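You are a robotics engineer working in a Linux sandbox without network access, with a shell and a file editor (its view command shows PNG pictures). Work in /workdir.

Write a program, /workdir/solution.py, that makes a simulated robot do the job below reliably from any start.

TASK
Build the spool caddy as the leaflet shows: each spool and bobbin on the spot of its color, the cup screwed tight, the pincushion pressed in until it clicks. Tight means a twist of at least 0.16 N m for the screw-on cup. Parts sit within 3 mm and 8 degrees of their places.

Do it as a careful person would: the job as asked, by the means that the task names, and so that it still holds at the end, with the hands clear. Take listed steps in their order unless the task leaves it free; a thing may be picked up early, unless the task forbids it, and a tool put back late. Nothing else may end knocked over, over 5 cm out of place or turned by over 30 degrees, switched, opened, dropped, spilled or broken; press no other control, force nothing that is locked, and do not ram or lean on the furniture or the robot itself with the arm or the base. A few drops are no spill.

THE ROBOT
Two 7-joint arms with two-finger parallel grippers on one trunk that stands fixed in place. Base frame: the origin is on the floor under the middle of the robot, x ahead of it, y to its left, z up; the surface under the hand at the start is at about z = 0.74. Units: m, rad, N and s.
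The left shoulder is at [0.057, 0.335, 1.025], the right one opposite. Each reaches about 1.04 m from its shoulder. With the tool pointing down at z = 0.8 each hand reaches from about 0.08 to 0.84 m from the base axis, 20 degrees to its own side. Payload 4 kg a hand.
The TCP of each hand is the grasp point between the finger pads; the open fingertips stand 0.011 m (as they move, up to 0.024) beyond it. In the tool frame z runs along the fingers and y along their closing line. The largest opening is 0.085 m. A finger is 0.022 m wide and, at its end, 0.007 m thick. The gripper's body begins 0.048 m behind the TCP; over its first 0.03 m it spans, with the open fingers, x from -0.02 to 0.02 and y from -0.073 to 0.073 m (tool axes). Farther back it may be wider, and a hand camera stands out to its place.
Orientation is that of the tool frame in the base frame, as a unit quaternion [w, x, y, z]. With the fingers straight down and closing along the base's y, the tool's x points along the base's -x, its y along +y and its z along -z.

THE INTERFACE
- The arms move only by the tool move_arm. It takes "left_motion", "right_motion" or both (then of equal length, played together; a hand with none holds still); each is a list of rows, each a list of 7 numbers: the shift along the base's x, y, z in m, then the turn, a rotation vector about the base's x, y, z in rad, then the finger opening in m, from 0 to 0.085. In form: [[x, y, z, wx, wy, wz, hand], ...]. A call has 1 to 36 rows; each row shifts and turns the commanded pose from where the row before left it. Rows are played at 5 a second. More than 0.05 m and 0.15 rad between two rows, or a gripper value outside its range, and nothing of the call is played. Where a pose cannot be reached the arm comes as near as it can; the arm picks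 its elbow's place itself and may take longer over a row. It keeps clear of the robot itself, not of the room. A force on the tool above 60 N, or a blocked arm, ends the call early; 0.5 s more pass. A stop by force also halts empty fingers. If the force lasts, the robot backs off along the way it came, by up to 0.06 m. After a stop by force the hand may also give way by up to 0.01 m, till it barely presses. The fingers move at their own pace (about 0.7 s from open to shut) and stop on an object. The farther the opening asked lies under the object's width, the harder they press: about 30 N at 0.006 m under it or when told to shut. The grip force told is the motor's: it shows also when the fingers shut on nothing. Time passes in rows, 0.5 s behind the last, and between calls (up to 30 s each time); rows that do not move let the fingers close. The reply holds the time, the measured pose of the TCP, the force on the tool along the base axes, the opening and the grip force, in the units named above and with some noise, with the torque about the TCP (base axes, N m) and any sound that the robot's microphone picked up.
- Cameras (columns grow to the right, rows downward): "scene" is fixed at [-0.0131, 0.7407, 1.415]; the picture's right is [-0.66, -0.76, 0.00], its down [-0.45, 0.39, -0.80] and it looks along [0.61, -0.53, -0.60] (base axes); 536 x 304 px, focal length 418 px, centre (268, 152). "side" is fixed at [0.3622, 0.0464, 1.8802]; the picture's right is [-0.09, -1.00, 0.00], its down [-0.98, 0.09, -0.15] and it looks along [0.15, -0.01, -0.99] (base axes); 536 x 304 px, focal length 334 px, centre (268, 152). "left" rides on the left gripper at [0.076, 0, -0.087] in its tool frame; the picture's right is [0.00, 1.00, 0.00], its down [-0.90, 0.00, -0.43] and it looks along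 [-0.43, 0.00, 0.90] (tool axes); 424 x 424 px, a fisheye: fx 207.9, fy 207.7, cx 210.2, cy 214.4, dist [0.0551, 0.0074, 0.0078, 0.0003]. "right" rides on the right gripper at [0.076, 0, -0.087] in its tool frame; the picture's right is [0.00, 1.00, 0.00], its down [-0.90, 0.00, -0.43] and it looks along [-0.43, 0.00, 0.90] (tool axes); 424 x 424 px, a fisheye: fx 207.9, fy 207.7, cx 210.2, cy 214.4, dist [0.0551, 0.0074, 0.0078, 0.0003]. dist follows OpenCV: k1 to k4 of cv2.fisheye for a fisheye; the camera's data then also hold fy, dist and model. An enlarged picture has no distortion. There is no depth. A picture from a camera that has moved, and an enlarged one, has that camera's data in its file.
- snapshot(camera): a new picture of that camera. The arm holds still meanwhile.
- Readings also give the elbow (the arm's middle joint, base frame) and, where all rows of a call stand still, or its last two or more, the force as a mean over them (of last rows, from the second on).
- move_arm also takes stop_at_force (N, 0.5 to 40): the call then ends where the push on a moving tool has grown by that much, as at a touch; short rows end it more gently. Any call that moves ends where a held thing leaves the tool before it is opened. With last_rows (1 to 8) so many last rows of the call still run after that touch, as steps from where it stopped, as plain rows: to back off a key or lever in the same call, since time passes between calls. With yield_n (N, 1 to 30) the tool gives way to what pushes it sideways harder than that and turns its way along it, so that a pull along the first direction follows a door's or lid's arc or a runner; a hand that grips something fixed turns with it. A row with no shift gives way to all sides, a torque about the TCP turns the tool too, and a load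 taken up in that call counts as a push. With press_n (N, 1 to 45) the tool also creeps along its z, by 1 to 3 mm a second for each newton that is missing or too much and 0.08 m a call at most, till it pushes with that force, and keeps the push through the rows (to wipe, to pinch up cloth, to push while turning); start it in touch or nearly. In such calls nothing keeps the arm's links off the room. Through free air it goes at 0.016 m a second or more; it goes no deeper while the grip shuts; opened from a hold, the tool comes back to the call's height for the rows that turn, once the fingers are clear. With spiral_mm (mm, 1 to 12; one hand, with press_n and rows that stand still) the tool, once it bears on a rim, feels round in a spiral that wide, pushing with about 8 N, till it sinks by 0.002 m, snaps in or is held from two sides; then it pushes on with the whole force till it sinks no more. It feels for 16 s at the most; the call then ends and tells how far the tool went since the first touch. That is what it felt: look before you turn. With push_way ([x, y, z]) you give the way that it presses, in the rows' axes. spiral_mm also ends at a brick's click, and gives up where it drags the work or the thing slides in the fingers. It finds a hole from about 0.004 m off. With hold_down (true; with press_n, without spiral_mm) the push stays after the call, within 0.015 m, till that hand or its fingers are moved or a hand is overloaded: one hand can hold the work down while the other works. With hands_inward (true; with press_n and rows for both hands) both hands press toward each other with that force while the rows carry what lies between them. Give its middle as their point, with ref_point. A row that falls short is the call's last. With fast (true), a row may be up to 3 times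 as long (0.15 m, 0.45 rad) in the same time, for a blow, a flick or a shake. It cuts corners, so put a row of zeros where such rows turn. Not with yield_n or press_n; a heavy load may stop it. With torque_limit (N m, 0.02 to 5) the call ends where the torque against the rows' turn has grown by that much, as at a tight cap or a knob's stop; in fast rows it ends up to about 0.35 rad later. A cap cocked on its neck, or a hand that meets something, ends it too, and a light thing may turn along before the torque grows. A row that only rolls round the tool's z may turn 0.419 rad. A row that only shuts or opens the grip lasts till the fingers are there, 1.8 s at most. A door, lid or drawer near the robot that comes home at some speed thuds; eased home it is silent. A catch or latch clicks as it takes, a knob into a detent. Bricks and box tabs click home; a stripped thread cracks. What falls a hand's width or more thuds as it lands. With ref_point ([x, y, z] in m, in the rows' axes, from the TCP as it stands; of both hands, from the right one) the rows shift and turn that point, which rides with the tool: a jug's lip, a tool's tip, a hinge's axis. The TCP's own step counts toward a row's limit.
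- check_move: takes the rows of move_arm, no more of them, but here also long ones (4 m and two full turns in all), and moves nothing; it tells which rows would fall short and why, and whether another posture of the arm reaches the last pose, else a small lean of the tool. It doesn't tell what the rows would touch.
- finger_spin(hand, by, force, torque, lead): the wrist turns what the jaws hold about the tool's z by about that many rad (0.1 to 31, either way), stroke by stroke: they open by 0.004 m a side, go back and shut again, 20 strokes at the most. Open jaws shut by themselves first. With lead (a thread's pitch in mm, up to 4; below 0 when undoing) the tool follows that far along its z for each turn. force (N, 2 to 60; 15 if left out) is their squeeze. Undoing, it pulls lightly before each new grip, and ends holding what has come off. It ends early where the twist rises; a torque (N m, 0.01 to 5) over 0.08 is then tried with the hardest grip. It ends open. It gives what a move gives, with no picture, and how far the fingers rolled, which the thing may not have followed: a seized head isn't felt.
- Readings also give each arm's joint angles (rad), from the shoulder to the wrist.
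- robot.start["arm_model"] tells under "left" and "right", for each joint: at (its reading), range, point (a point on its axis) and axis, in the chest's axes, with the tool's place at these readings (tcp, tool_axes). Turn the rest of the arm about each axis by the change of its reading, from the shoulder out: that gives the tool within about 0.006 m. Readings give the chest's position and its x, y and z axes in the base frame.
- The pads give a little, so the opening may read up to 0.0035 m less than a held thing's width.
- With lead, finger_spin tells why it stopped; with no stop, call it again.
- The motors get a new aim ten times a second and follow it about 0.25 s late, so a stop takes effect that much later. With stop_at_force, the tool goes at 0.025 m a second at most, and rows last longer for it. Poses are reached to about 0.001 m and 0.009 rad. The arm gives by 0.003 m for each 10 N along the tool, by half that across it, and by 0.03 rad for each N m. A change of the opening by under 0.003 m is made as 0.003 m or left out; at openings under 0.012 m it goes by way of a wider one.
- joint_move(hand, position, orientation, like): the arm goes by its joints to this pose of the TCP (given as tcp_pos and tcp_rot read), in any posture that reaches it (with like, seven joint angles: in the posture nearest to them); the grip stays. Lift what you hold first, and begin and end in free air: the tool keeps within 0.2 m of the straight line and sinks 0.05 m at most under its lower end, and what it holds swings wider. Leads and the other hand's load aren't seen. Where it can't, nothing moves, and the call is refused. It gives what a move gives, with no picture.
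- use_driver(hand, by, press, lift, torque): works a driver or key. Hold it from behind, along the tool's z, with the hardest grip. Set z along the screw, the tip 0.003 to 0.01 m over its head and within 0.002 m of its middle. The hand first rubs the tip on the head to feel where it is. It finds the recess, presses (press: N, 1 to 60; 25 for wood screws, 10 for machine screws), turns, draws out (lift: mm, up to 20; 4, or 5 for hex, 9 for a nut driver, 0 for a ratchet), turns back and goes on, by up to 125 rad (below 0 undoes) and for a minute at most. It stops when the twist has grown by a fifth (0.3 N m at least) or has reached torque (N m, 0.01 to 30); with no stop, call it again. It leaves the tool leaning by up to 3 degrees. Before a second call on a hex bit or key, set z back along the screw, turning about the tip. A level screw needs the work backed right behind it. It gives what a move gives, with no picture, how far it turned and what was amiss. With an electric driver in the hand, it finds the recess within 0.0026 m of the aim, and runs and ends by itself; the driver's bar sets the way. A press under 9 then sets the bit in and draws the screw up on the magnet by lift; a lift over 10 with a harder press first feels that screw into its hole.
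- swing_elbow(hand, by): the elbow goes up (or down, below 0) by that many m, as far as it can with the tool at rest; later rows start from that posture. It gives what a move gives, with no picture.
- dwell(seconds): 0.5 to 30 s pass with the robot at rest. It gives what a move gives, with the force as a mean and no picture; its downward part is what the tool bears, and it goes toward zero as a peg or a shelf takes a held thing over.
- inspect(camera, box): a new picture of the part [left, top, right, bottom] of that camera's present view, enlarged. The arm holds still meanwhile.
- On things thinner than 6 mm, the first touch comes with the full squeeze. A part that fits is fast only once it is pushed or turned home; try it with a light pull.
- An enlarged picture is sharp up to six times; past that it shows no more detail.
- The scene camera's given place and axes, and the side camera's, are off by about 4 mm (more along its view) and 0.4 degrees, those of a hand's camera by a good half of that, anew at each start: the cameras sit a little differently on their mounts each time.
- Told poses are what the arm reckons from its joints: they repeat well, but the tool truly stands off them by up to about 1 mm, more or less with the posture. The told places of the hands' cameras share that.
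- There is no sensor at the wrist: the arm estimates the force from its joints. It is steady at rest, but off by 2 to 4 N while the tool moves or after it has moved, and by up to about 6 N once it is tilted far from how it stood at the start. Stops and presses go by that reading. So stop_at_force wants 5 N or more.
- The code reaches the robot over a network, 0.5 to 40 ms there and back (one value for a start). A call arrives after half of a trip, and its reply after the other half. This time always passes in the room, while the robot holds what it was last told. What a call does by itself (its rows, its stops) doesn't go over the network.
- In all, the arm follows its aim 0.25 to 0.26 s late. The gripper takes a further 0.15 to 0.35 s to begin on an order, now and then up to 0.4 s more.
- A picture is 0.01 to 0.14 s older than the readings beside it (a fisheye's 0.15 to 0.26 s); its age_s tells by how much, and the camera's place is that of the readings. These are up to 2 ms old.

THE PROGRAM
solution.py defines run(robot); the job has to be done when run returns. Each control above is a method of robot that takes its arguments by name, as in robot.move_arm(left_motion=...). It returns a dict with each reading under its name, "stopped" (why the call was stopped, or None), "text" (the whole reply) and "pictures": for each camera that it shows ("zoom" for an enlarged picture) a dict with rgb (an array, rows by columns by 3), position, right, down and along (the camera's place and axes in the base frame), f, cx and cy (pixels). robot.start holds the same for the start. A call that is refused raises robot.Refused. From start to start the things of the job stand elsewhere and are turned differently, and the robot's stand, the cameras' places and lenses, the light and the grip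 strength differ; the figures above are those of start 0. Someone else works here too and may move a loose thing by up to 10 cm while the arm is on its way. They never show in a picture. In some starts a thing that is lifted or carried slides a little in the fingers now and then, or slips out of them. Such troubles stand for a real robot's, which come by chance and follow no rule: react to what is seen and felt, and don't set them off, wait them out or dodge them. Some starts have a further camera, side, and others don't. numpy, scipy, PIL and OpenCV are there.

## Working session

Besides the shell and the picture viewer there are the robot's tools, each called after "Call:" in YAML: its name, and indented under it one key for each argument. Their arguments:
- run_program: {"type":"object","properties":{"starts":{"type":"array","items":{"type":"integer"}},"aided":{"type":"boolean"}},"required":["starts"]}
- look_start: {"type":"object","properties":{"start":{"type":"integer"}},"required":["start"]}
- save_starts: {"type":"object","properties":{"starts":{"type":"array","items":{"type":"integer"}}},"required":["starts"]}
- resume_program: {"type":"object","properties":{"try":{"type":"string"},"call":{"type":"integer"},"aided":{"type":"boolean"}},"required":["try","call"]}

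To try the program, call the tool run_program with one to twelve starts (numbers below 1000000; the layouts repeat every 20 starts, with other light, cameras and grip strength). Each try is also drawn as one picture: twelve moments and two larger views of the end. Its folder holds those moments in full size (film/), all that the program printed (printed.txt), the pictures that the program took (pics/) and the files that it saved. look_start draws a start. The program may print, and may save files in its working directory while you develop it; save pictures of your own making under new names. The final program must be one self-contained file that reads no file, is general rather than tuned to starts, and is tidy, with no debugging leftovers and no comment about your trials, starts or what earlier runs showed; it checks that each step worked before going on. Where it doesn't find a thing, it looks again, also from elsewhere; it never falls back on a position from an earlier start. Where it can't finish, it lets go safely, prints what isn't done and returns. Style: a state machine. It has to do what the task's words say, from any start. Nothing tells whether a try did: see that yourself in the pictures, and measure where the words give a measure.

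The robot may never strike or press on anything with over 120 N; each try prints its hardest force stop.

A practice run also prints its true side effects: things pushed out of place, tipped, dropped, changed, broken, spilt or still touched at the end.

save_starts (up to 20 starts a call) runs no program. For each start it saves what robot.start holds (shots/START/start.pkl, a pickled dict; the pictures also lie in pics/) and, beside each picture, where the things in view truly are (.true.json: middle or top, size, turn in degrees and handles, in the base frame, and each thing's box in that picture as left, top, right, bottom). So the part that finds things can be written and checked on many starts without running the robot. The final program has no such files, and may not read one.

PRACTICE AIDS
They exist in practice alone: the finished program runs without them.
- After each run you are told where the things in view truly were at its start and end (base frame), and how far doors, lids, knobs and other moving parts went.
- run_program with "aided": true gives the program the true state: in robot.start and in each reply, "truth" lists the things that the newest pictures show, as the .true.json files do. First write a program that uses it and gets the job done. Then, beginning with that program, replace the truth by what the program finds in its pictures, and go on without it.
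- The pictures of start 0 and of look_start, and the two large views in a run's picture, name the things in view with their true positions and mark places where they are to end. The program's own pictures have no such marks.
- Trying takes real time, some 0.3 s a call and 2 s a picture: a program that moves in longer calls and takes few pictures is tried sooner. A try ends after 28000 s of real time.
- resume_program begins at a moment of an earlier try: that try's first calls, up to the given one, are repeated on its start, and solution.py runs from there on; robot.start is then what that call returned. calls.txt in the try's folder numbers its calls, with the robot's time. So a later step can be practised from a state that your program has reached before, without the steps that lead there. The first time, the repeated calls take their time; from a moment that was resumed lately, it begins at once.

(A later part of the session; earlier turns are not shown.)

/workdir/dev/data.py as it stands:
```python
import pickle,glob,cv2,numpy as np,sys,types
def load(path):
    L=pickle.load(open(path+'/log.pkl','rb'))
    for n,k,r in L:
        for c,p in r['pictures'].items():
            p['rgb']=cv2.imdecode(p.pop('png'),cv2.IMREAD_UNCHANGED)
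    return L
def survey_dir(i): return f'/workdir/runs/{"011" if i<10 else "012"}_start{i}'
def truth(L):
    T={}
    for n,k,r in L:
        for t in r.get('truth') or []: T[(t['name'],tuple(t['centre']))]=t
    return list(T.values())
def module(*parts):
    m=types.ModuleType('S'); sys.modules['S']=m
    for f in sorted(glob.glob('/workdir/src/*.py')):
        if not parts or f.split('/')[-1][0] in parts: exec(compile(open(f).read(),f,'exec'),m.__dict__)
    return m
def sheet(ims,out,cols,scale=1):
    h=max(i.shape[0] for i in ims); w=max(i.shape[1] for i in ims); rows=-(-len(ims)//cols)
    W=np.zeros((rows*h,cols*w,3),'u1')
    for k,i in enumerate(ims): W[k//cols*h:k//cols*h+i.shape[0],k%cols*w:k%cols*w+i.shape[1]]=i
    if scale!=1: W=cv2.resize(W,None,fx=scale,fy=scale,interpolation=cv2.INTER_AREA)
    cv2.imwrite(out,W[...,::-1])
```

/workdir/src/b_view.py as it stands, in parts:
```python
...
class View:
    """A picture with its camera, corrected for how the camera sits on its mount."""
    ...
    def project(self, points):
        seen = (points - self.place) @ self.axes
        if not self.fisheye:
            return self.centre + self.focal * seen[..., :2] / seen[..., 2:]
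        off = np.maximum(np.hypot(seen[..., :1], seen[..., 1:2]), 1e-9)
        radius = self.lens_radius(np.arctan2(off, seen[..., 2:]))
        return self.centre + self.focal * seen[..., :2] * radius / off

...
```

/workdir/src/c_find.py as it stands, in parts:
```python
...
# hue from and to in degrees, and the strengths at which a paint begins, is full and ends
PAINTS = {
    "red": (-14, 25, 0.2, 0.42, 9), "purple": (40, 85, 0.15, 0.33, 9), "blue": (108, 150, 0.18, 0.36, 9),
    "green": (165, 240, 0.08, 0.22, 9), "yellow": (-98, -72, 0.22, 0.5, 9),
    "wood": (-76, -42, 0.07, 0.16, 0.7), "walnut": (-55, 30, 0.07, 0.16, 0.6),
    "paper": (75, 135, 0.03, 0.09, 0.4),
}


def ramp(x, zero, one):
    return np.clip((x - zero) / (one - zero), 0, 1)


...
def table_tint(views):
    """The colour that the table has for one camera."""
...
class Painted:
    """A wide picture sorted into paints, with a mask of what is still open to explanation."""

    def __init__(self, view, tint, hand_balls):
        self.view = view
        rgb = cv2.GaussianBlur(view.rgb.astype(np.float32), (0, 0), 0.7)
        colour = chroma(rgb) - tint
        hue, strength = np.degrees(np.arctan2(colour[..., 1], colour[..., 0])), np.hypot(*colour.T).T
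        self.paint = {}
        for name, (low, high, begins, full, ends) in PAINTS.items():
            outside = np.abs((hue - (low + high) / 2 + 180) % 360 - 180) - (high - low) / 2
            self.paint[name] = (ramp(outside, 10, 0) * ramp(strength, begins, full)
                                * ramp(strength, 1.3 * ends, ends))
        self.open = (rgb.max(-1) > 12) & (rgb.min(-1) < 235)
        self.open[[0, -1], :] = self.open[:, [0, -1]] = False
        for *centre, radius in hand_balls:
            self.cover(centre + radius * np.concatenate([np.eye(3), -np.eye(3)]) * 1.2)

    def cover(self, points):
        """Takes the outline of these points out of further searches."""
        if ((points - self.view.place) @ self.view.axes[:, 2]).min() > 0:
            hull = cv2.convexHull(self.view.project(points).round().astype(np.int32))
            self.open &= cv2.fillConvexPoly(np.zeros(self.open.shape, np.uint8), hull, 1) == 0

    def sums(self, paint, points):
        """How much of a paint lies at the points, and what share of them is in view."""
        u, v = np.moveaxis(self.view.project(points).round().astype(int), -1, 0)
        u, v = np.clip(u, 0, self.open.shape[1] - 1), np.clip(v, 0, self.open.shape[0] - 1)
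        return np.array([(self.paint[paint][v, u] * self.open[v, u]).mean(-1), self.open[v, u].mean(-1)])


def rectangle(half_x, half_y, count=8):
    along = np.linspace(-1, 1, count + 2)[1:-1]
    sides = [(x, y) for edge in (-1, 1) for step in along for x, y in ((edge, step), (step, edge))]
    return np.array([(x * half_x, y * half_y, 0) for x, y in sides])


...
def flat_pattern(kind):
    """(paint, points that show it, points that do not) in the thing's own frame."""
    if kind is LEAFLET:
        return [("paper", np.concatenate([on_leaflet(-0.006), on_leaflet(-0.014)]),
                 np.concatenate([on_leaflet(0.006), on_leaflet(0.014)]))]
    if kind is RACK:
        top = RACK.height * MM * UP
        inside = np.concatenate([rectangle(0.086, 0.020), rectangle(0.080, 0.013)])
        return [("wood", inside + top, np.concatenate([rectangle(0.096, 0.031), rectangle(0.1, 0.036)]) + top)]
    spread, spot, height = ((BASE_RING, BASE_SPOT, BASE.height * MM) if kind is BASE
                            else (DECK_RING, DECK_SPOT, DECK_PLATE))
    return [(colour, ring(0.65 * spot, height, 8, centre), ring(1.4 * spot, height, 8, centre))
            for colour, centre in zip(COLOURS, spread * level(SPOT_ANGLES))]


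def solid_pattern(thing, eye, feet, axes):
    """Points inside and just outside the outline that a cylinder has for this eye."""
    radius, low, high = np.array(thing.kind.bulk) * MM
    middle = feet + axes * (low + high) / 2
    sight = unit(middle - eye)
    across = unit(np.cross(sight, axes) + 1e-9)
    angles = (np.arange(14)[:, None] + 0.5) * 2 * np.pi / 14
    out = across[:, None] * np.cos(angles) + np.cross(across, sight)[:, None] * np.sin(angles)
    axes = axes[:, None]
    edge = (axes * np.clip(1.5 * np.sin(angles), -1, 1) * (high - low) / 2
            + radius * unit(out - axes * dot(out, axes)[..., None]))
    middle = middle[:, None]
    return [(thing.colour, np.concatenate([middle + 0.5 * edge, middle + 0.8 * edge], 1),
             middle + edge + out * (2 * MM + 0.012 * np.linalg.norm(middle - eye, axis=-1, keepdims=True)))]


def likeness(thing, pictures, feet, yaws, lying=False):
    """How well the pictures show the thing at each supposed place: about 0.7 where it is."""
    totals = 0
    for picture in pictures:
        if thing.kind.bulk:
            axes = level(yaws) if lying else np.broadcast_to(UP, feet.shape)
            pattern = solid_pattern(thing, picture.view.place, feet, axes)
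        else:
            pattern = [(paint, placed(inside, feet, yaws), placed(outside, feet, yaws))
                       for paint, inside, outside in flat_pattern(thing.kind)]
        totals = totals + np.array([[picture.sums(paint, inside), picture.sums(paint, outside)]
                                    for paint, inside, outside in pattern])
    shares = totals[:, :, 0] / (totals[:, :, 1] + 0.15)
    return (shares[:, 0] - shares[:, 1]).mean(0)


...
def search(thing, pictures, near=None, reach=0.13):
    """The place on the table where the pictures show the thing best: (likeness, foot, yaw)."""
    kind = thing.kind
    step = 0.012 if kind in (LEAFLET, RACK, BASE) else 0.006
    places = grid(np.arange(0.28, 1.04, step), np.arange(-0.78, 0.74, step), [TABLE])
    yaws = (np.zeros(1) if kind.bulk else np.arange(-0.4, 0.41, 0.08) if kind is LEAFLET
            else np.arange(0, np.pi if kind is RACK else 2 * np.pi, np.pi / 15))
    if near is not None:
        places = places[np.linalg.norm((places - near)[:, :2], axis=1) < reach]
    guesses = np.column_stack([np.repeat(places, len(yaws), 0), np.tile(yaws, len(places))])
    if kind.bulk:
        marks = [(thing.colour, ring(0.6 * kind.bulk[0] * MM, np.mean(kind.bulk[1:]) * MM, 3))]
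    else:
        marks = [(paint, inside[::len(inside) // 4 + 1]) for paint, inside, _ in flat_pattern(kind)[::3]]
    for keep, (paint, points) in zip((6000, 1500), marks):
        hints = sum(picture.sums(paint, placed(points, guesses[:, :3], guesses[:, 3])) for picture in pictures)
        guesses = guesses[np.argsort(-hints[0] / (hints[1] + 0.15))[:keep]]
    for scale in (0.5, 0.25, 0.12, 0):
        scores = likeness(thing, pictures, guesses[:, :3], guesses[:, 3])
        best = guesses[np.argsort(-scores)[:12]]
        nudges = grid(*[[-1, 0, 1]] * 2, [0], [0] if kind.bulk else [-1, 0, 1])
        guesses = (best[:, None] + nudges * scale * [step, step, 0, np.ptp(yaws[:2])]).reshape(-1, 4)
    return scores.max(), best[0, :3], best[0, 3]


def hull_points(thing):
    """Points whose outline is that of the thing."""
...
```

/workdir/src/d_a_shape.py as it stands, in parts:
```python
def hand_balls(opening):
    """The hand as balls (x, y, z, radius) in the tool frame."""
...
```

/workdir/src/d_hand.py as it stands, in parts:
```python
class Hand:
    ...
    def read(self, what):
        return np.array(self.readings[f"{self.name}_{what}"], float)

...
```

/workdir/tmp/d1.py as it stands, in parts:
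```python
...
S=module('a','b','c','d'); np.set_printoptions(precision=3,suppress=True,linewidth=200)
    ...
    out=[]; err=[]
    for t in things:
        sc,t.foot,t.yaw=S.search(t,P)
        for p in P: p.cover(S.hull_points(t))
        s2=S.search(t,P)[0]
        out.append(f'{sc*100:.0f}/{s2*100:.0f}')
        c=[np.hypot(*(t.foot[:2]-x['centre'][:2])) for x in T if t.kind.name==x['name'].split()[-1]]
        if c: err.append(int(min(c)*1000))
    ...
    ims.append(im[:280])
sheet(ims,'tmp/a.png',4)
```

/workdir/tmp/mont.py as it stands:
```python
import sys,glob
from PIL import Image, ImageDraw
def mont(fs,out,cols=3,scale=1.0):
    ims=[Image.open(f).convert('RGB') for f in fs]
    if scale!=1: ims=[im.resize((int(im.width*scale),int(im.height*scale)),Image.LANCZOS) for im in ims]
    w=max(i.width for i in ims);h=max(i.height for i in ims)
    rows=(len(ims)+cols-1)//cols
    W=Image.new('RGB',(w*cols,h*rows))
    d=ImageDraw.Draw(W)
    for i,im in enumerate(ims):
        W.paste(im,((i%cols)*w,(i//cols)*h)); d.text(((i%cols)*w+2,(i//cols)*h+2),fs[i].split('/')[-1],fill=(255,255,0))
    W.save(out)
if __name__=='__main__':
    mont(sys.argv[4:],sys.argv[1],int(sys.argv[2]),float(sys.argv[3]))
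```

View /workdir/tmp/a.png

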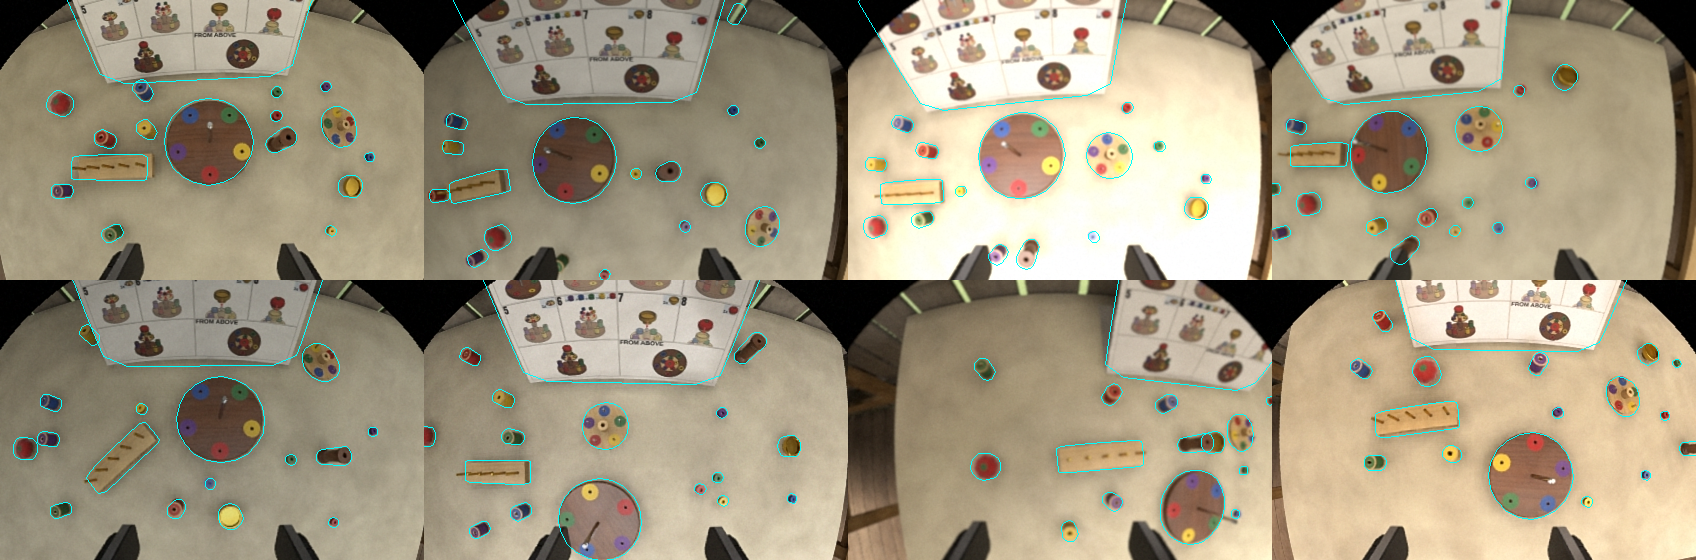

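```bash
cd /workdir/src; python3 - <<'E'
s=open('c_find.py').read()
s=s.replace("shares = totals[:, :, 0] / (totals[:, :, 1] + 0.15)","shares = totals[:, :, 0] / (totals[:, :, 1] + 0.08 * len(pictures))")
s=s.replace("np.argsort(-hints[0] / (hints[1] + 0.15))","np.argsort(-hints[0] / (hints[1] + 0.08 * len(pictures)))")
s=s.replace("""        inside = np.concatenate([rectangle(0.086, 0.020), rectangle(0.080, 0.013)])
        return [("wood", inside + top, np.concatenate([rectangle(0.096, 0.031), rectangle(0.1, 0.036)]) + top)]""",
"""        inside = np.concatenate([rectangle(0.087, 0.021), rectangle(0.087, 0.021) + top])
        return [("wood", inside, np.concatenate([rectangle(0.096, 0.031), rectangle(0.096, 0.031) + top]))]""")
s=s.replace("np.concatenate([middle + 0.5 * edge, middle + 0.8 * edge], 1)","np.concatenate([middle + 0.55 * edge, middle + 0.85 * edge], 1)")
s=s.replace("np.arange(0.28, 1.04, step)","np.arange(0.28, 1.02, step)")
s=s.replace("""    along = np.linspace(-1, 1, count + 2)[1:-1]
""","""    along = np.linspace(-0.95, 0.95, count)
""")
s+='''def find_all(things, pictures):
    """Places the things, the surest first, and returns those that the pictures do not show."""
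    missing = []
    for group in [[t] for t in things if not t.kind.bulk] + [[t for t in things if t.kind.bulk]]:
        found = {thing: search(thing, pictures) for thing in group}
        while found:
            thing = max(found, key=lambda t: found[t][0])
            score, foot, yaw = found.pop(thing)
            if likeness(thing, pictures, foot[None], np.array([yaw]))[0] < score - 0.1:
                found[thing] = search(thing, pictures)
            elif score < LIKE_ENOUGH:
                missing.append(thing)
            else:
                thing.foot, thing.yaw, thing.score = foot, yaw, score
                for picture in pictures:
                    picture.cover(hull_points(thing))
    return missing


'''
s=s.replace('''def ramp(''','''LIKE_ENOUGH = 0.33


def ramp(''').replace('''}


LIKE''','''}
LIKE''')
open('c_find.py','w').write(s)
s=open('../tmp/d1.py').read()
s=s.replace('''    for t in things:
        sc,t.foot,t.yaw=S.search(t,P)
        for p in P: p.cover(S.hull_points(t))
        s2=S.search(t,P)[0]
        out.append(f'{sc*100:.0f}/{s2*100:.0f}')
''','''    miss=S.find_all(things,P); things=[t for t in things if t not in miss]; out=[str(t) for t in miss]
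    pins=np.mean([x['centre'] for x in T if x['name']=='spool pin'],0); err.append((things[3].foot-pins)[:2].round(3).tolist())
    for t in things:
        out.append(f'{t.score*100:.0f}')
''').replace("sheet(ims,'tmp/a.png',4)","sheet(ims,f'tmp/a{sys.argv[1]}.png',4)")
open('../tmp/d1.py','w').write(s)
E
cd ..; python3 tmp/d1.py 0 1 2 3 4 5 6 7 8 9 > tmp/o1 & python3 tmp/d1.py 10 11 12 13 14 15 16 17 18 19 > tmp/o2; wait; cat tmp/o1 tmp/o2; python3 tmp/mont.py tmp/a.png 1 1.0 tmp/a0.png tmp/a10.png
```

```text
0 77 86 78 65 85 87 87 73 87 66 51 71 78 54 87 81 80 err [[0.004, -0.001], 2, 1, 1, 1, 2, 2, 1, 2, 0, 0, 1] 9s leaf [0.818 0.132] 0.02
1 blue spool 69 77 54 54 82 77 83 54 75 51 61 68 45 60 58 62 err [[-0.0, -0.002], 1, 1, 2, 2, 0, 1, 1, 2, 2, 537, 3, 3, 1, 3] 9s leaf [0.853 0.152] 0.02
2 71 86 71 66 83 84 83 68 82 63 38 47 73 54 81 61 64 err [[-0.003, 0.004], 6, 4, 5, 4, 7, 7, 5, 7, 5, 4, 5] 9s leaf [ 0.764 -0.112] 0.01
3 70 73 66 57 80 73 78 55 78 49 41 53 51 56 72 69 56 err [[0.001, 0.001], 2, 1, 1, 741, 2, 2, 4, 0, 2, 3, 5] 10s leaf [ 0.758 -0.016] -0.05
4 73 83 69 53 82 86 88 66 82 61 47 70 69 79 76 64 69 err [[-0.0, -0.003], 6, 2, 0, 4, 0, 3, 5, 6, 6, 7, 7] 9s leaf [0.818 0.128] -0.05
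5 rack 69 85 71 81 61 70 64 79 57 43 46 65 46 73 72 69 err [[-0.082, 0.129], 4, 3, 2, 0, 3, 4, 2, 4, 4, 4, 3] 10s leaf [0.762 0.003] 0.04
6 yellow bobbin blue spool 72 81 69 60 64 76 73 70 85 61 69 65 77 62 71 err [[0.002, 0.003], 4, 4, 2, 3, 2, 3, 3, 5, 159, 6] 9s leaf [ 0.77  -0.124] 0.07
7 blue spool 76 87 72 58 84 88 75 67 83 66 59 81 82 80 72 74 err [[0.003, 0.001], 1, 1, 1, 2, 1, 0, 2, 1, 1, 1, 1, 620, 491] 10s leaf [0.863 0.023] 0.09
8 75 88 75 60 86 87 88 71 85 65 46 74 76 59 83 73 79 err [[0.001, -0.003], 1, 1, 2, 4, 3, 1, 1, 2, 1, 0, 2] 9s leaf [0.87  0.008] 0.04
9 75 87 58 61 86 79 86 73 78 63 43 68 72 79 78 72 71 err [[0.001, 0.001], 1, 1, 1, 1, 2, 0, 1, 1, 3, 1, 2] 9s leaf [0.822 0.034] 0.0
10 71 86 69 61 82 81 85 69 81 63 48 69 66 68 74 64 70 err [[0.002, 0.001], 3, 0, 1, 2, 2, 1, 2, 2, 5, 1, 3] 9s leaf [0.889 0.051] -0.01
11 72 87 68 61 87 81 67 72 79 63 51 71 74 39 76 71 71 err [[0.002, 0.002], 5, 3, 1, 1, 3, 3, 2, 1, 2, 5, 3, 2, 1] 9s leaf [0.781 0.075] -0.02
12 blue spool 76 87 71 62 85 83 85 64 81 51 68 65 74 68 55 72 err [[0.002, -0.002], 1, 1, 2, 0, 2, 2, 3, 2, 1, 2] 9s leaf [ 0.807 -0.002] 0.02
13 74 85 69 62 86 85 84 70 86 62 36 73 73 74 86 62 79 err [[0.002, -0.0], 2, 0, 2, 3, 2, 1, 4, 3, 6, 3, 5] 9s leaf [ 0.755 -0.05 ] -0.09
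14 74 88 76 63 84 67 77 68 79 59 43 62 65 61 72 74 74 err [[0.001, 0.001], 1, 3, 2, 2, 2, 1, 0, 2, 2, 0, 0] 10s leaf [0.806 0.006] -0.02
15 73 87 75 63 87 80 83 60 88 68 52 76 66 76 78 69 74 err [[0.001, -0.001], 2, 1, 3, 2, 3, 3, 1, 3, 1, 2, 0] 9s leaf [ 0.805 -0.072] -0.02
16 blue spool 75 86 76 60 84 85 84 73 79 64 81 82 55 85 79 78 err [[0.001, 0.0], 1, 0, 2, 1, 2, 2, 2, 2, 455, 2] 9s leaf [0.845 0.038] 0.03
17 68 82 77 62 85 75 85 76 86 58 46 60 69 44 75 68 72 err [[0.001, -0.005], 5, 4, 5, 3, 6, 5, 5, 5, 5, 3, 542] 10s leaf [ 0.755 -0.069] -0.03
18 69 75 75 54 83 75 78 69 57 54 41 55 71 72 74 68 78 err [[0.004, 0.004], 2, 4, 4, 3, 2, 3, 3, 1, 3, 4, 2] 9s leaf [ 0.778 -0.213] 0.05
19 79 89 78 61 81 74 84 52 80 59 46 63 72 50 77 77 76 err [[0.005, 0.003], 3, 4, 2, 4, 3, 2, 683, 2, 0, 2, 2] 10s leaf [ 0.824 -0.056] 0.01
```

View /workdir/tmp/a.png

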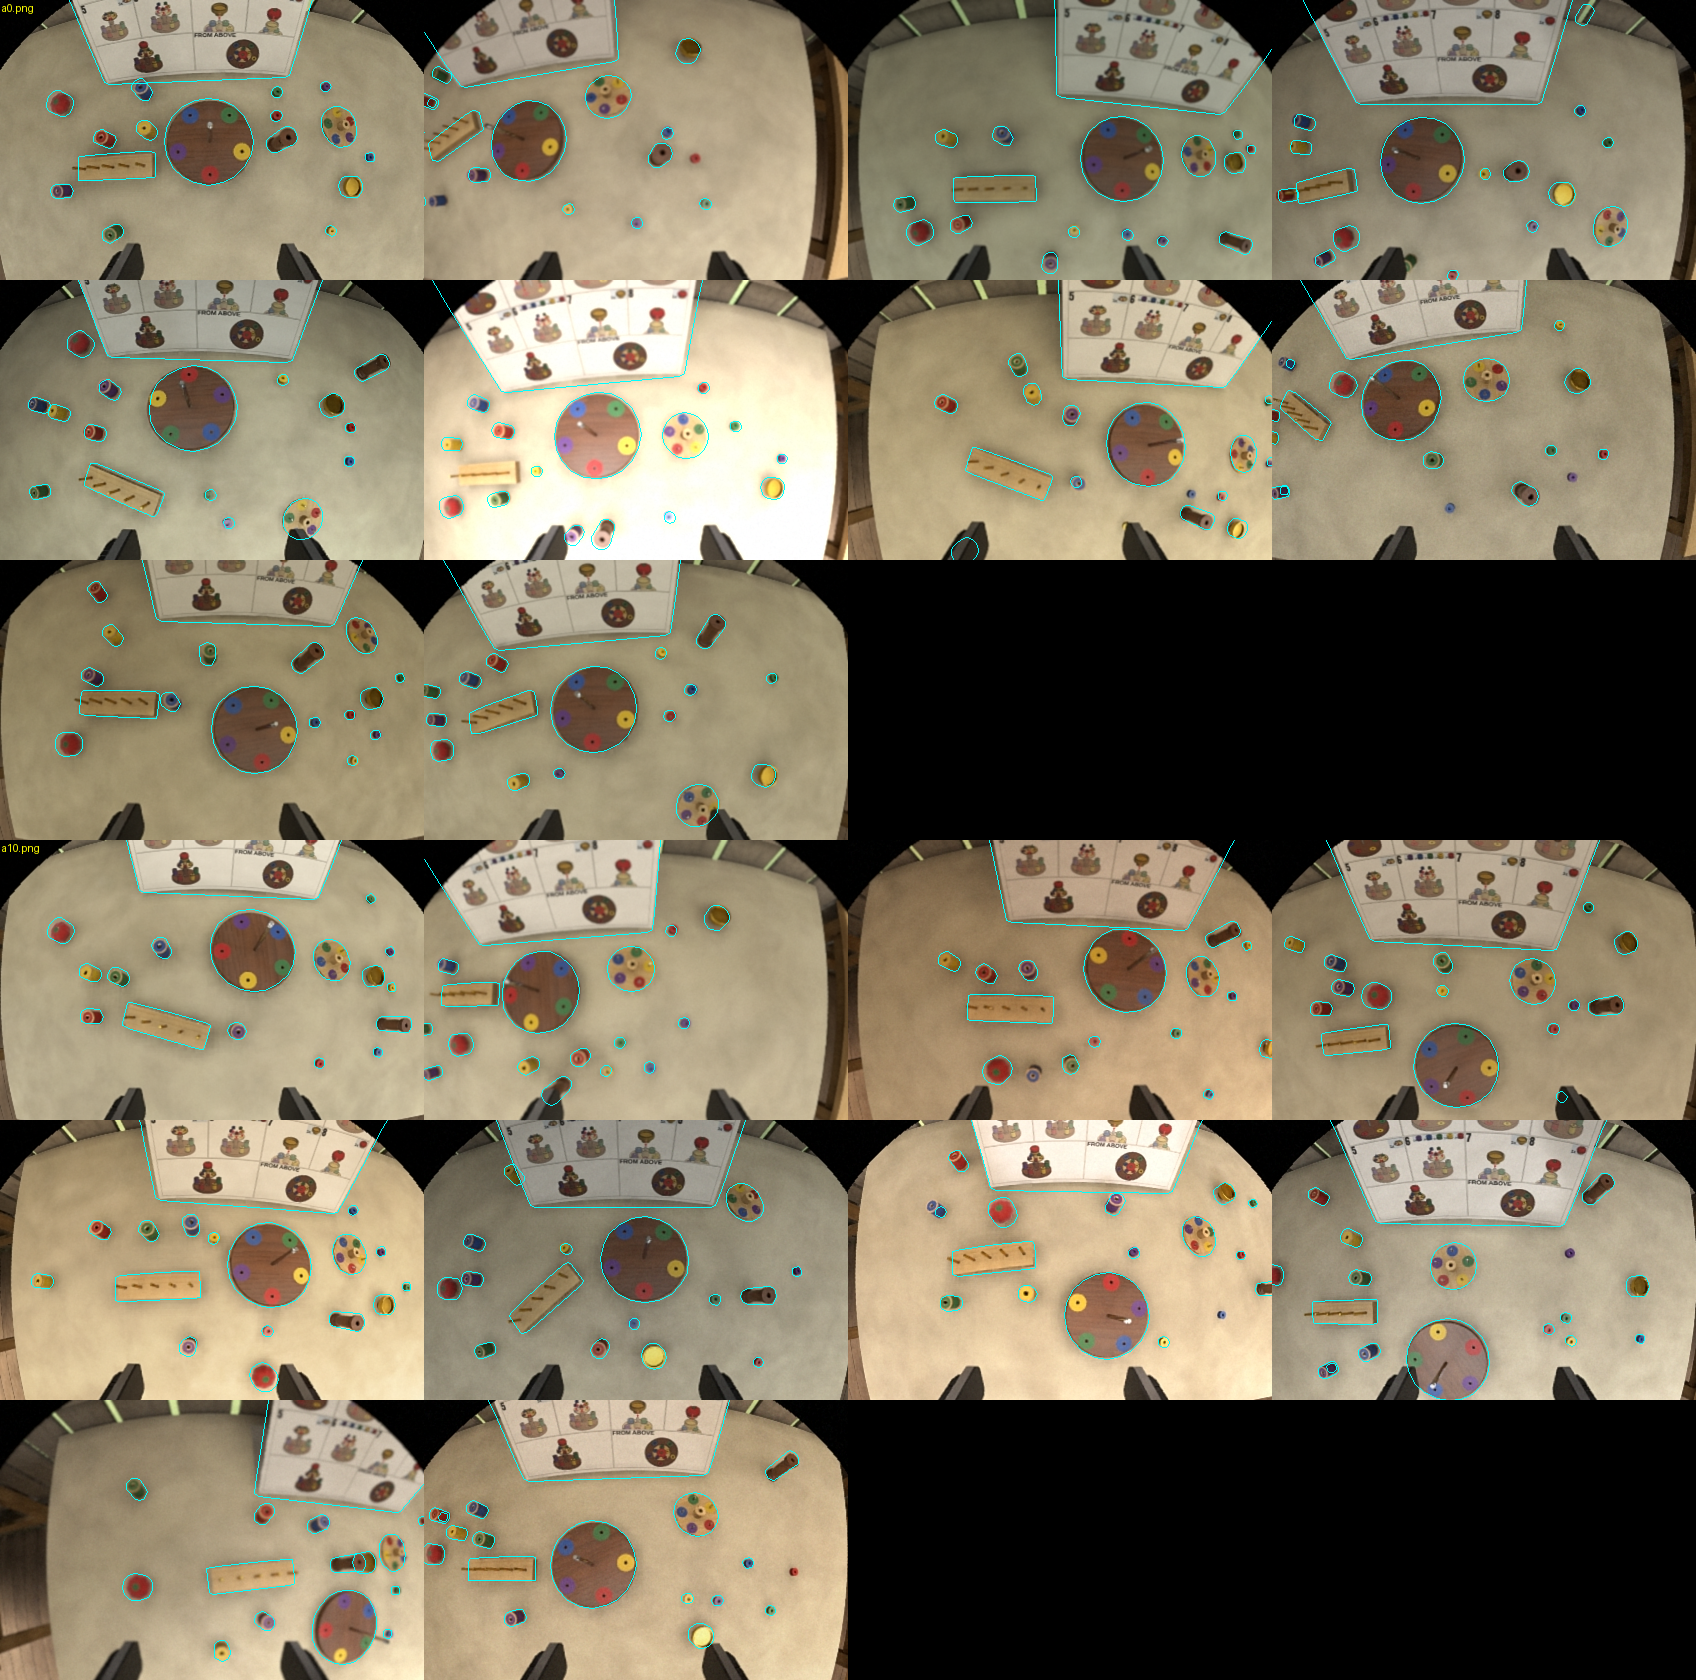

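```bash
cd /workdir/src; python3 - <<'E'
s=open('c_find.py').read()
s=s.replace("""    for group in [[t] for t in things if not t.kind.bulk] + [[t for t in things if t.kind.bulk]]:
        found = {thing: search(thing, pictures) for thing in group}
""","""    for kinds in ((LEAFLET,), (BASE,), (DECK,), (RACK,), (CUSHION, CUP, COLUMN, SPOOL), (BOBBIN,)):
        found = {thing: search(thing, pictures) for thing in things if thing.kind in kinds}
""")
s=s.replace("""        self.open = (rgb.max(-1) > 12) & (rgb.min(-1) < 235)
""","""        light = rgb[..., 1] / np.median(rgb[60:230, 60:-60, 1])
        self.paint["table"] = ramp(strength, 0.22, 0.12) * ramp(light, 0.4, 0.55)
        self.clipped = rgb.max(-1) > 250
        self.open = rgb.max(-1) > 12
""")
s=s.replace("""        return np.array([(self.paint[paint][v, u] * self.open[v, u]).mean(-1), self.open[v, u].mean(-1)])
""","""        seen = self.open[v, u] & ~(self.clipped[v, u] & (paint in ("wood", "paper")))
        return np.array([(self.paint[paint][v, u] * seen).mean(-1), seen.mean(-1)])
""")
s=s.replace("""[[picture.sums(paint, inside), picture.sums(paint, outside)]
""","""[[picture.sums(paint, inside), picture.sums(paint, outside),
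                                     picture.sums("table", outside)]
""")
s=s.replace("""    return (shares[:, 0] - shares[:, 1]).mean(0)
""","""    on_table = ramp(shares[0, 2], 0.1, 0.45) if thing.kind.bulk else 1
    return (shares[:, 0] - shares[:, 1]).mean(0) * on_table
""")
open('c_find.py','w').write(s)
E
cd ..; python3 tmp/d1.py 0 1 2 3 4 5 6 7 8 9 > tmp/o1 & python3 tmp/d1.py 10 11 12 13 14 15 16 17 18 19 > tmp/o2; wait; cat tmp/o1 tmp/o2 | cut -c1-150
```

```text
0 77 86 78 65 85 87 87 73 87 66 51 71 78 54 87 81 80 err [[0.004, -0.001], 2, 1, 1, 1, 2, 2, 1, 2, 0, 0, 1] 10s leaf [0.818 0.132] 0.02
1 blue spool 69 77 54 54 82 77 83 66 75 51 61 63 45 60 58 62 err [[-0.0, -0.002], 1, 1, 2, 2, 0, 1, 1, 2, 2, 1, 3, 3, 1, 3] 10s leaf [0.853 0.152] 0.0
2 71 86 71 66 83 84 83 68 82 63 38 47 73 54 81 61 64 err [[-0.003, 0.004], 6, 4, 5, 4, 7, 7, 5, 7, 5, 4, 5] 10s leaf [ 0.764 -0.112] 0.01
3 70 73 66 57 80 73 78 55 78 49 41 53 51 56 72 69 56 err [[0.001, 0.001], 2, 1, 1, 741, 2, 2, 4, 0, 2, 3, 5] 11s leaf [ 0.758 -0.016] -0.05
4 73 83 69 53 82 86 88 66 82 61 47 70 69 79 76 64 69 err [[-0.0, -0.003], 6, 2, 0, 4, 0, 3, 5, 6, 6, 7, 7] 10s leaf [0.818 0.128] -0.05
5 66 85 71 36 81 61 71 64 79 57 43 46 65 46 73 65 68 err [[0.002, 0.025], 4, 3, 2, 0, 3, 3, 2, 4, 4, 4, 3] 10s leaf [0.763 0.003] 0.04
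6 yellow bobbin 72 81 69 60 64 76 73 70 85 61 40 69 65 77 61 71 err [[0.002, 0.003], 4, 4, 2, 3, 2, 3, 3, 3, 5, 2, 6] 11s leaf [ 0.77  -0.124] 0.07
7 76 87 72 58 84 88 75 67 83 66 44 72 81 82 80 72 73 err [[0.003, 0.001], 1, 1, 1, 2, 1, 0, 2, 8, 3, 1, 1, 1, 3, 3] 12s leaf [0.863 0.023] 0.09
8 75 88 75 60 86 87 88 71 85 65 46 74 76 59 83 73 79 err [[0.001, -0.003], 1, 1, 2, 4, 3, 1, 1, 2, 1, 0, 2] 12s leaf [0.87  0.008] 0.04
9 75 87 58 61 86 79 86 73 78 63 43 68 72 79 78 72 71 err [[0.001, 0.001], 1, 1, 1, 1, 2, 0, 1, 1, 3, 1, 2] 12s leaf [0.822 0.034] 0.0
10 71 86 69 61 82 81 85 69 81 63 48 69 66 68 74 64 70 err [[0.002, 0.001], 3, 0, 1, 2, 2, 1, 2, 2, 5, 1, 3] 10s leaf [0.889 0.051] -0.01
11 72 87 68 61 87 81 67 72 79 63 51 71 74 43 76 71 71 err [[0.002, 0.002], 5, 3, 1, 1, 3, 3, 2, 1, 2, 5, 3, 2, 1] 10s leaf [0.781 0.075] -0.02
12 blue spool 76 87 71 62 85 83 85 64 81 51 68 65 74 68 55 72 err [[0.002, -0.002], 1, 1, 2, 0, 2, 2, 3, 2, 1, 2] 10s leaf [ 0.807 -0.002] 0.02
13 74 85 69 62 86 85 84 70 86 62 36 73 73 74 86 62 79 err [[0.002, -0.0], 2, 0, 2, 3, 2, 1, 4, 3, 6, 3, 5] 10s leaf [ 0.755 -0.05 ] -0.09
14 74 88 76 63 84 67 77 68 79 59 43 62 65 61 72 74 74 err [[0.001, 0.001], 1, 3, 2, 2, 2, 1, 0, 2, 2, 0, 0] 10s leaf [0.806 0.006] -0.02
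15 73 87 75 63 87 80 83 60 88 68 52 76 66 76 78 69 74 err [[0.001, -0.001], 2, 1, 3, 2, 3, 3, 1, 3, 1, 2, 0] 10s leaf [ 0.805 -0.072] -0.02
16 73 86 76 60 84 85 84 73 79 64 57 81 82 55 85 73 78 err [[0.001, 0.0], 1, 0, 2, 1, 2, 2, 2, 2, 2, 3, 2] 11s leaf [0.845 0.038] 0.03
17 68 82 77 62 85 75 85 76 86 58 46 72 69 44 75 68 71 err [[0.001, -0.005], 5, 4, 5, 3, 6, 5, 5, 5, 5, 3, 4] 13s leaf [ 0.755 -0.069] -0.03
18 69 75 75 54 83 75 78 69 57 54 41 55 71 72 74 68 78 err [[0.004, 0.004], 2, 4, 4, 3, 2, 3, 3, 1, 3, 4, 2] 12s leaf [ 0.778 -0.213] 0.05
19 79 89 78 61 81 74 84 70 80 59 46 63 70 50 77 77 76 err [[0.005, 0.003], 3, 5, 2, 4, 3, 2, 1, 2, 0, 2, 2] 12s leaf [ 0.824 -0.056] 0.01
```

```bash
cd /workdir; cat > tmp/d2.py <<'E'
import sys,time; sys.path.insert(0,'dev')
from data import *
S=module('a','b','c','d'); np.set_printoptions(precision=2,suppress=True,linewidth=200)
from scipy.spatial.transform import Rotation as Rot
def pics(i):
    L=load(survey_dir(i)); V=[]; last=L[0][2]
    for n,k,r in L:
        if 'left_tcp_pos' in r: last=r
        if n=='snapshot':
            h=k['camera']; q=last[h+'_tcp_rot']; R=Rot.from_quat([*q[1:],q[0]]).as_matrix(); B=S.hand_balls(0.085)[:-7]
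            V.append((h,S.View(r['pictures'][h],np.zeros(6)),np.column_stack([last[h+'_tcp_pos']+B[:,:3]@R.T,B[:,3]])))
    tint={h:S.table_tint([v for g,v,b in V if g==h]) for h in('left','right')}
    return [S.Painted(v,tint[h],b) for h,v,b in V]
col=dict(red=(255,0,0),yellow=(255,255,0),green=(0,255,0),blue=(0,80,255),purple=(200,0,255),walnut=(140,70,20),wood=(0,200,200),paper=(255,255,255),table=(40,40,40))
def show(p):
    o=sum(p.paint[k][...,None]*np.array(col[k]) for k in col); o[~p.open]=(60,0,60); return np.clip(o,0,255).astype('u1')
if __name__=='__main__':
    ims=[]
    for i,c,half in [(1,(0.544,0.418,0.76),22),(12,(0.463,0.152,0.76),22),(6,(0.426,-0.061,0.746),22),(5,(0.555,0.26,0.76),55),(3,(0.393,0.061,0.76),22)]:
        for p in pics(i):
            u,v=p.view.project(np.array(c))
            for im in (p.view.rgb,show(p)):
                ims.append(cv2.resize(cv2.getRectSubPix(im,(2*half,2*half),(float(u),float(v))),(140,140),interpolation=cv2.INTER_NEAREST) if 0<u<424 and 0<v<424 else np.zeros((140,140,3),'u1'))
    sheet(ims,'tmp/a.png',12)
E
python3 tmp/d2.py
```

```text
(no output)
```

View /workdir/tmp/a.png

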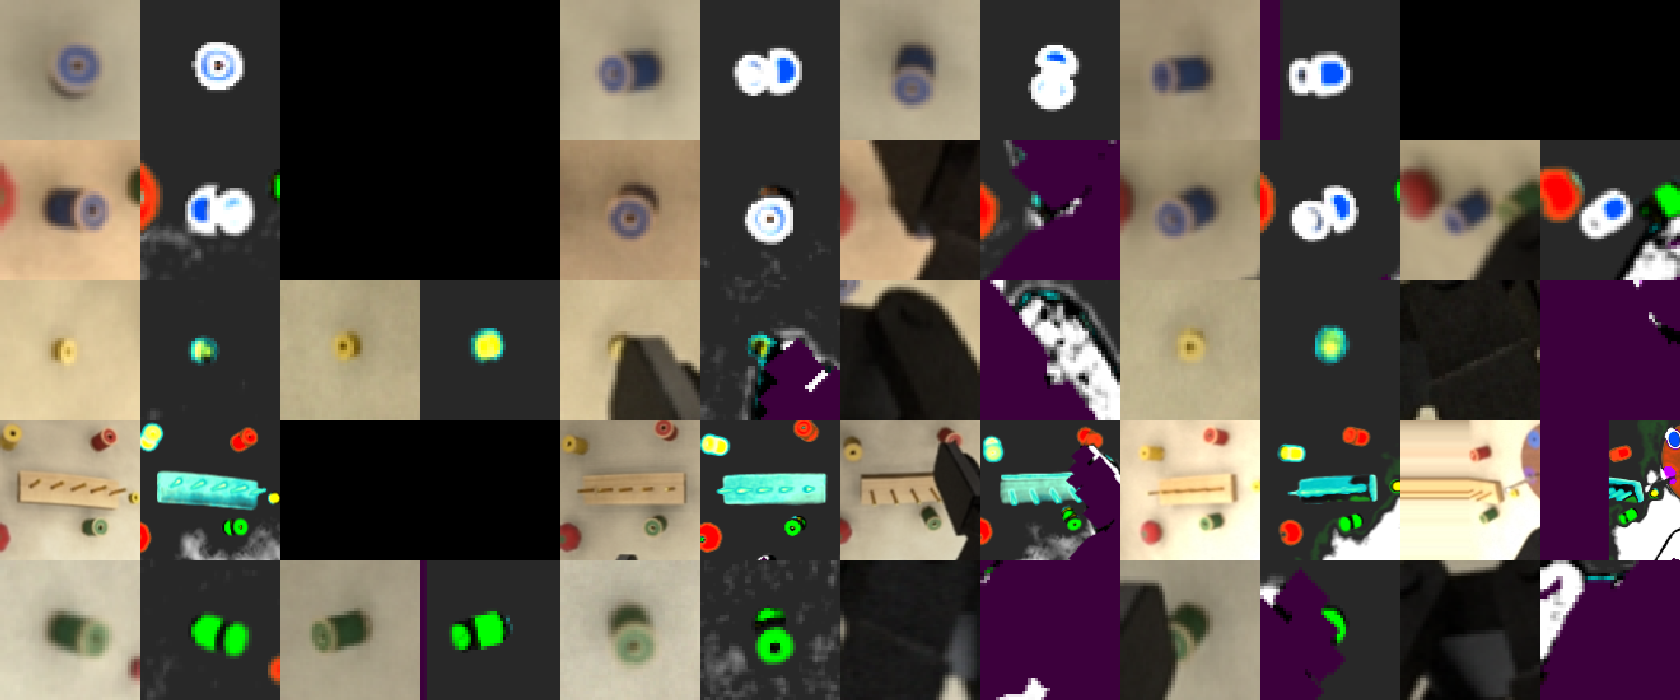

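```bash
cd /workdir/src; python3 - <<'E'
s=open('c_find.py').read()
a=s.index('PAINTS = {'); b=s.index('LIKE_ENOUGH =')
s=s[:a]+'''PAINTS = {
    "red": (-14, 25, 0.2, 0.42, 9), "purple": (40, 80, 0.13, 0.3, 9), "blue": (96, 150, 0.17, 0.3, 9),
    "green": (165, 240, 0.08, 0.2, 9), "yellow": (-100, -72, 0.15, 0.4, 9),
    "wood": (-105, -42, 0.07, 0.16, 0.7), "walnut": (-55, 30, 0.07, 0.16, 0.6),
    "paper": (75, 135, 0.03, 0.09, 0.4),
}
'''+s[b:]
s=s.replace("def __init__(self, view, tint, hand_balls):","def __init__(self, view, tint):")
a=s.index('        self.clipped ='); b=s.index('    def cover(')
s=s[:a]+'''        black = (light < 0.42) & (strength < 0.35)
        black[:225], black[-1] = False, True
        patches = cv2.connectedComponents(black.astype(np.uint8))[1]
        hand = cv2.dilate((patches == patches[-1, 0]).astype(np.uint8), np.ones((7, 7), np.uint8))
        self.open = (hand == 0) & (cv2.erode(light, np.ones((3, 3), np.uint8)) > 0.08)
        self.open[0] = self.open[330:] = self.open[:, [0, -1]] = False

'''+s[b:]
s=s.replace('''        seen = self.open[v, u] & ~(self.clipped[v, u] & (paint in ("wood", "paper")))
''','''        seen = self.open[v, u]
''')
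open('c_find.py','w').write(s)
for f in ('d1','d2'):
    s=open(f'../tmp/{f}.py').read().replace("S.Painted(v,tint[h],b)","S.Painted(v,tint[h])"); open(f'../tmp/{f}.py','w').write(s)
E
cd ..; python3 tmp/d1.py 0 1 2 3 4 5 6 7 8 9 > tmp/o1 & python3 tmp/d1.py 10 11 12 13 14 15 16 17 18 19 > tmp/o2; wait; cat tmp/o1 tmp/o2 | cut -c1-125; python3 - <<'E'
import sys; sys.path.insert(0,'tmp')
from d2 import *
ims=[]
for i,j in [(3,4),(3,5),(5,5),(6,1),(12,3),(18,5),(15,3),(2,0)]: ims.append(show(pics(i)[j]))
sheet(ims,'tmp/a.png',4)
E
```

```text
0 77 87 81 67 85 88 87 73 89 68 72 75 78 69 89 86 83 err [[0.004, -0.001], 2, 1, 1, 1, 1, 2, 1, 1, 0, 0, 0] 12s leaf [0.818 0
1 69 80 60 54 82 79 83 66 83 51 54 65 63 59 63 63 67 err [[-0.0, -0.002], 1, 1, 2, 1, 0, 1, 1, 2, 2, 2, 1, 3, 3, 1, 3] 13s le
2 72 88 75 66 83 85 82 68 87 65 64 66 73 65 83 76 73 err [[-0.003, 0.004], 7, 4, 4, 4, 7, 6, 5, 6, 5, 5, 5] 10s leaf [ 0.764 
3 70 74 70 57 80 75 80 55 83 54 65 55 51 63 73 72 56 err [[0.001, 0.001], 2, 1, 0, 741, 1, 2, 4, 0, 2, 3, 5] 12s leaf [ 0.758
4 73 85 80 53 82 89 88 66 86 61 60 72 68 84 77 74 76 err [[-0.0, -0.003], 6, 2, 0, 4, 2, 3, 5, 6, 6, 6, 4] 11s leaf [0.818 0.
5 71 87 79 57 81 70 72 66 86 58 62 50 65 62 76 72 65 err [[0.003, -0.003], 4, 2, 2, 0, 3, 3, 2, 4, 4, 2, 2] 11s leaf [0.762 0
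6 73 84 71 59 82 78 74 70 89 62 66 72 65 55 78 67 73 err [[0.002, 0.003], 4, 4, 2, 3, 2, 4, 3, 3, 4, 5, 2, 6] 11s leaf [ 0.77
7 76 88 78 58 84 89 81 67 86 66 64 75 81 86 82 77 76 err [[0.003, 0.001], 0, 1, 1, 4, 1, 0, 2, 3, 2, 1, 1, 1, 2, 3] 12s leaf 
8 75 89 76 61 86 88 88 71 88 65 65 77 76 73 84 77 81 err [[0.001, -0.003], 0, 1, 1, 4, 3, 1, 1, 1, 0, 0, 2] 11s leaf [0.87  0
9 75 88 64 61 86 81 86 73 85 63 71 72 72 85 80 76 74 err [[0.001, 0.001], 1, 1, 1, 1, 0, 0, 1, 1, 3, 1, 2] 11s leaf [0.822 0.
10 71 87 74 61 82 83 85 69 85 63 66 73 66 77 75 71 72 err [[0.002, 0.001], 3, 0, 1, 2, 1, 1, 2, 1, 5, 1, 3] 12s leaf [0.889 0
11 72 88 73 62 87 84 75 71 87 63 68 75 74 66 79 77 72 err [[0.003, 0.002], 5, 4, 2, 1, 3, 3, 5, 3, 2, 3, 3, 2, 1] 11s leaf [0
12 76 88 81 64 85 86 85 64 87 53 53 71 65 84 71 61 76 err [[0.002, -0.0], 2, 1, 3, 0, 2, 2, 2, 3, 2, 3, 1] 11s leaf [ 0.807 -
13 74 89 74 63 86 86 85 70 89 62 64 76 73 83 86 70 81 err [[0.002, -0.001], 2, 0, 1, 3, 2, 1, 4, 1, 6, 4, 4] 12s leaf [ 0.755
14 74 89 83 63 84 72 81 68 85 60 64 67 68 72 74 77 77 err [[0.001, 0.001], 1, 3, 2, 2, 2, 1, 0, 2, 2, 1, 0] 11s leaf [0.806 0
15 73 88 77 64 87 88 83 68 89 68 70 79 66 84 80 78 77 err [[0.001, -0.001], 3, 1, 3, 2, 3, 3, 1, 0, 1, 2, 0] 11s leaf [ 0.805
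16 76 88 79 59 84 87 86 73 86 65 71 84 82 69 85 79 81 err [[0.001, 0.0], 3, 0, 2, 1, 3, 1, 2, 2, 2, 3, 2] 11s leaf [0.845 0.0
17 68 86 81 62 85 81 85 76 89 64 60 74 69 62 76 72 71 err [[0.001, -0.006], 5, 4, 5, 3, 5, 5, 5, 5, 5, 3, 5] 12s leaf [ 0.755
18 69 76 76 54 83 77 79 69 74 55 59 64 71 77 75 72 79 err [[0.004, 0.006], 3, 4, 3, 3, 3, 3, 3, 1, 2, 2, 2] 11s leaf [ 0.78  
19 78 90 82 62 81 79 84 70 85 59 64 68 70 64 79 83 80 err [[0.005, 0.003], 1, 5, 3, 4, 3, 2, 1, 2, 0, 2, 2] 12s leaf [ 0.823 
```

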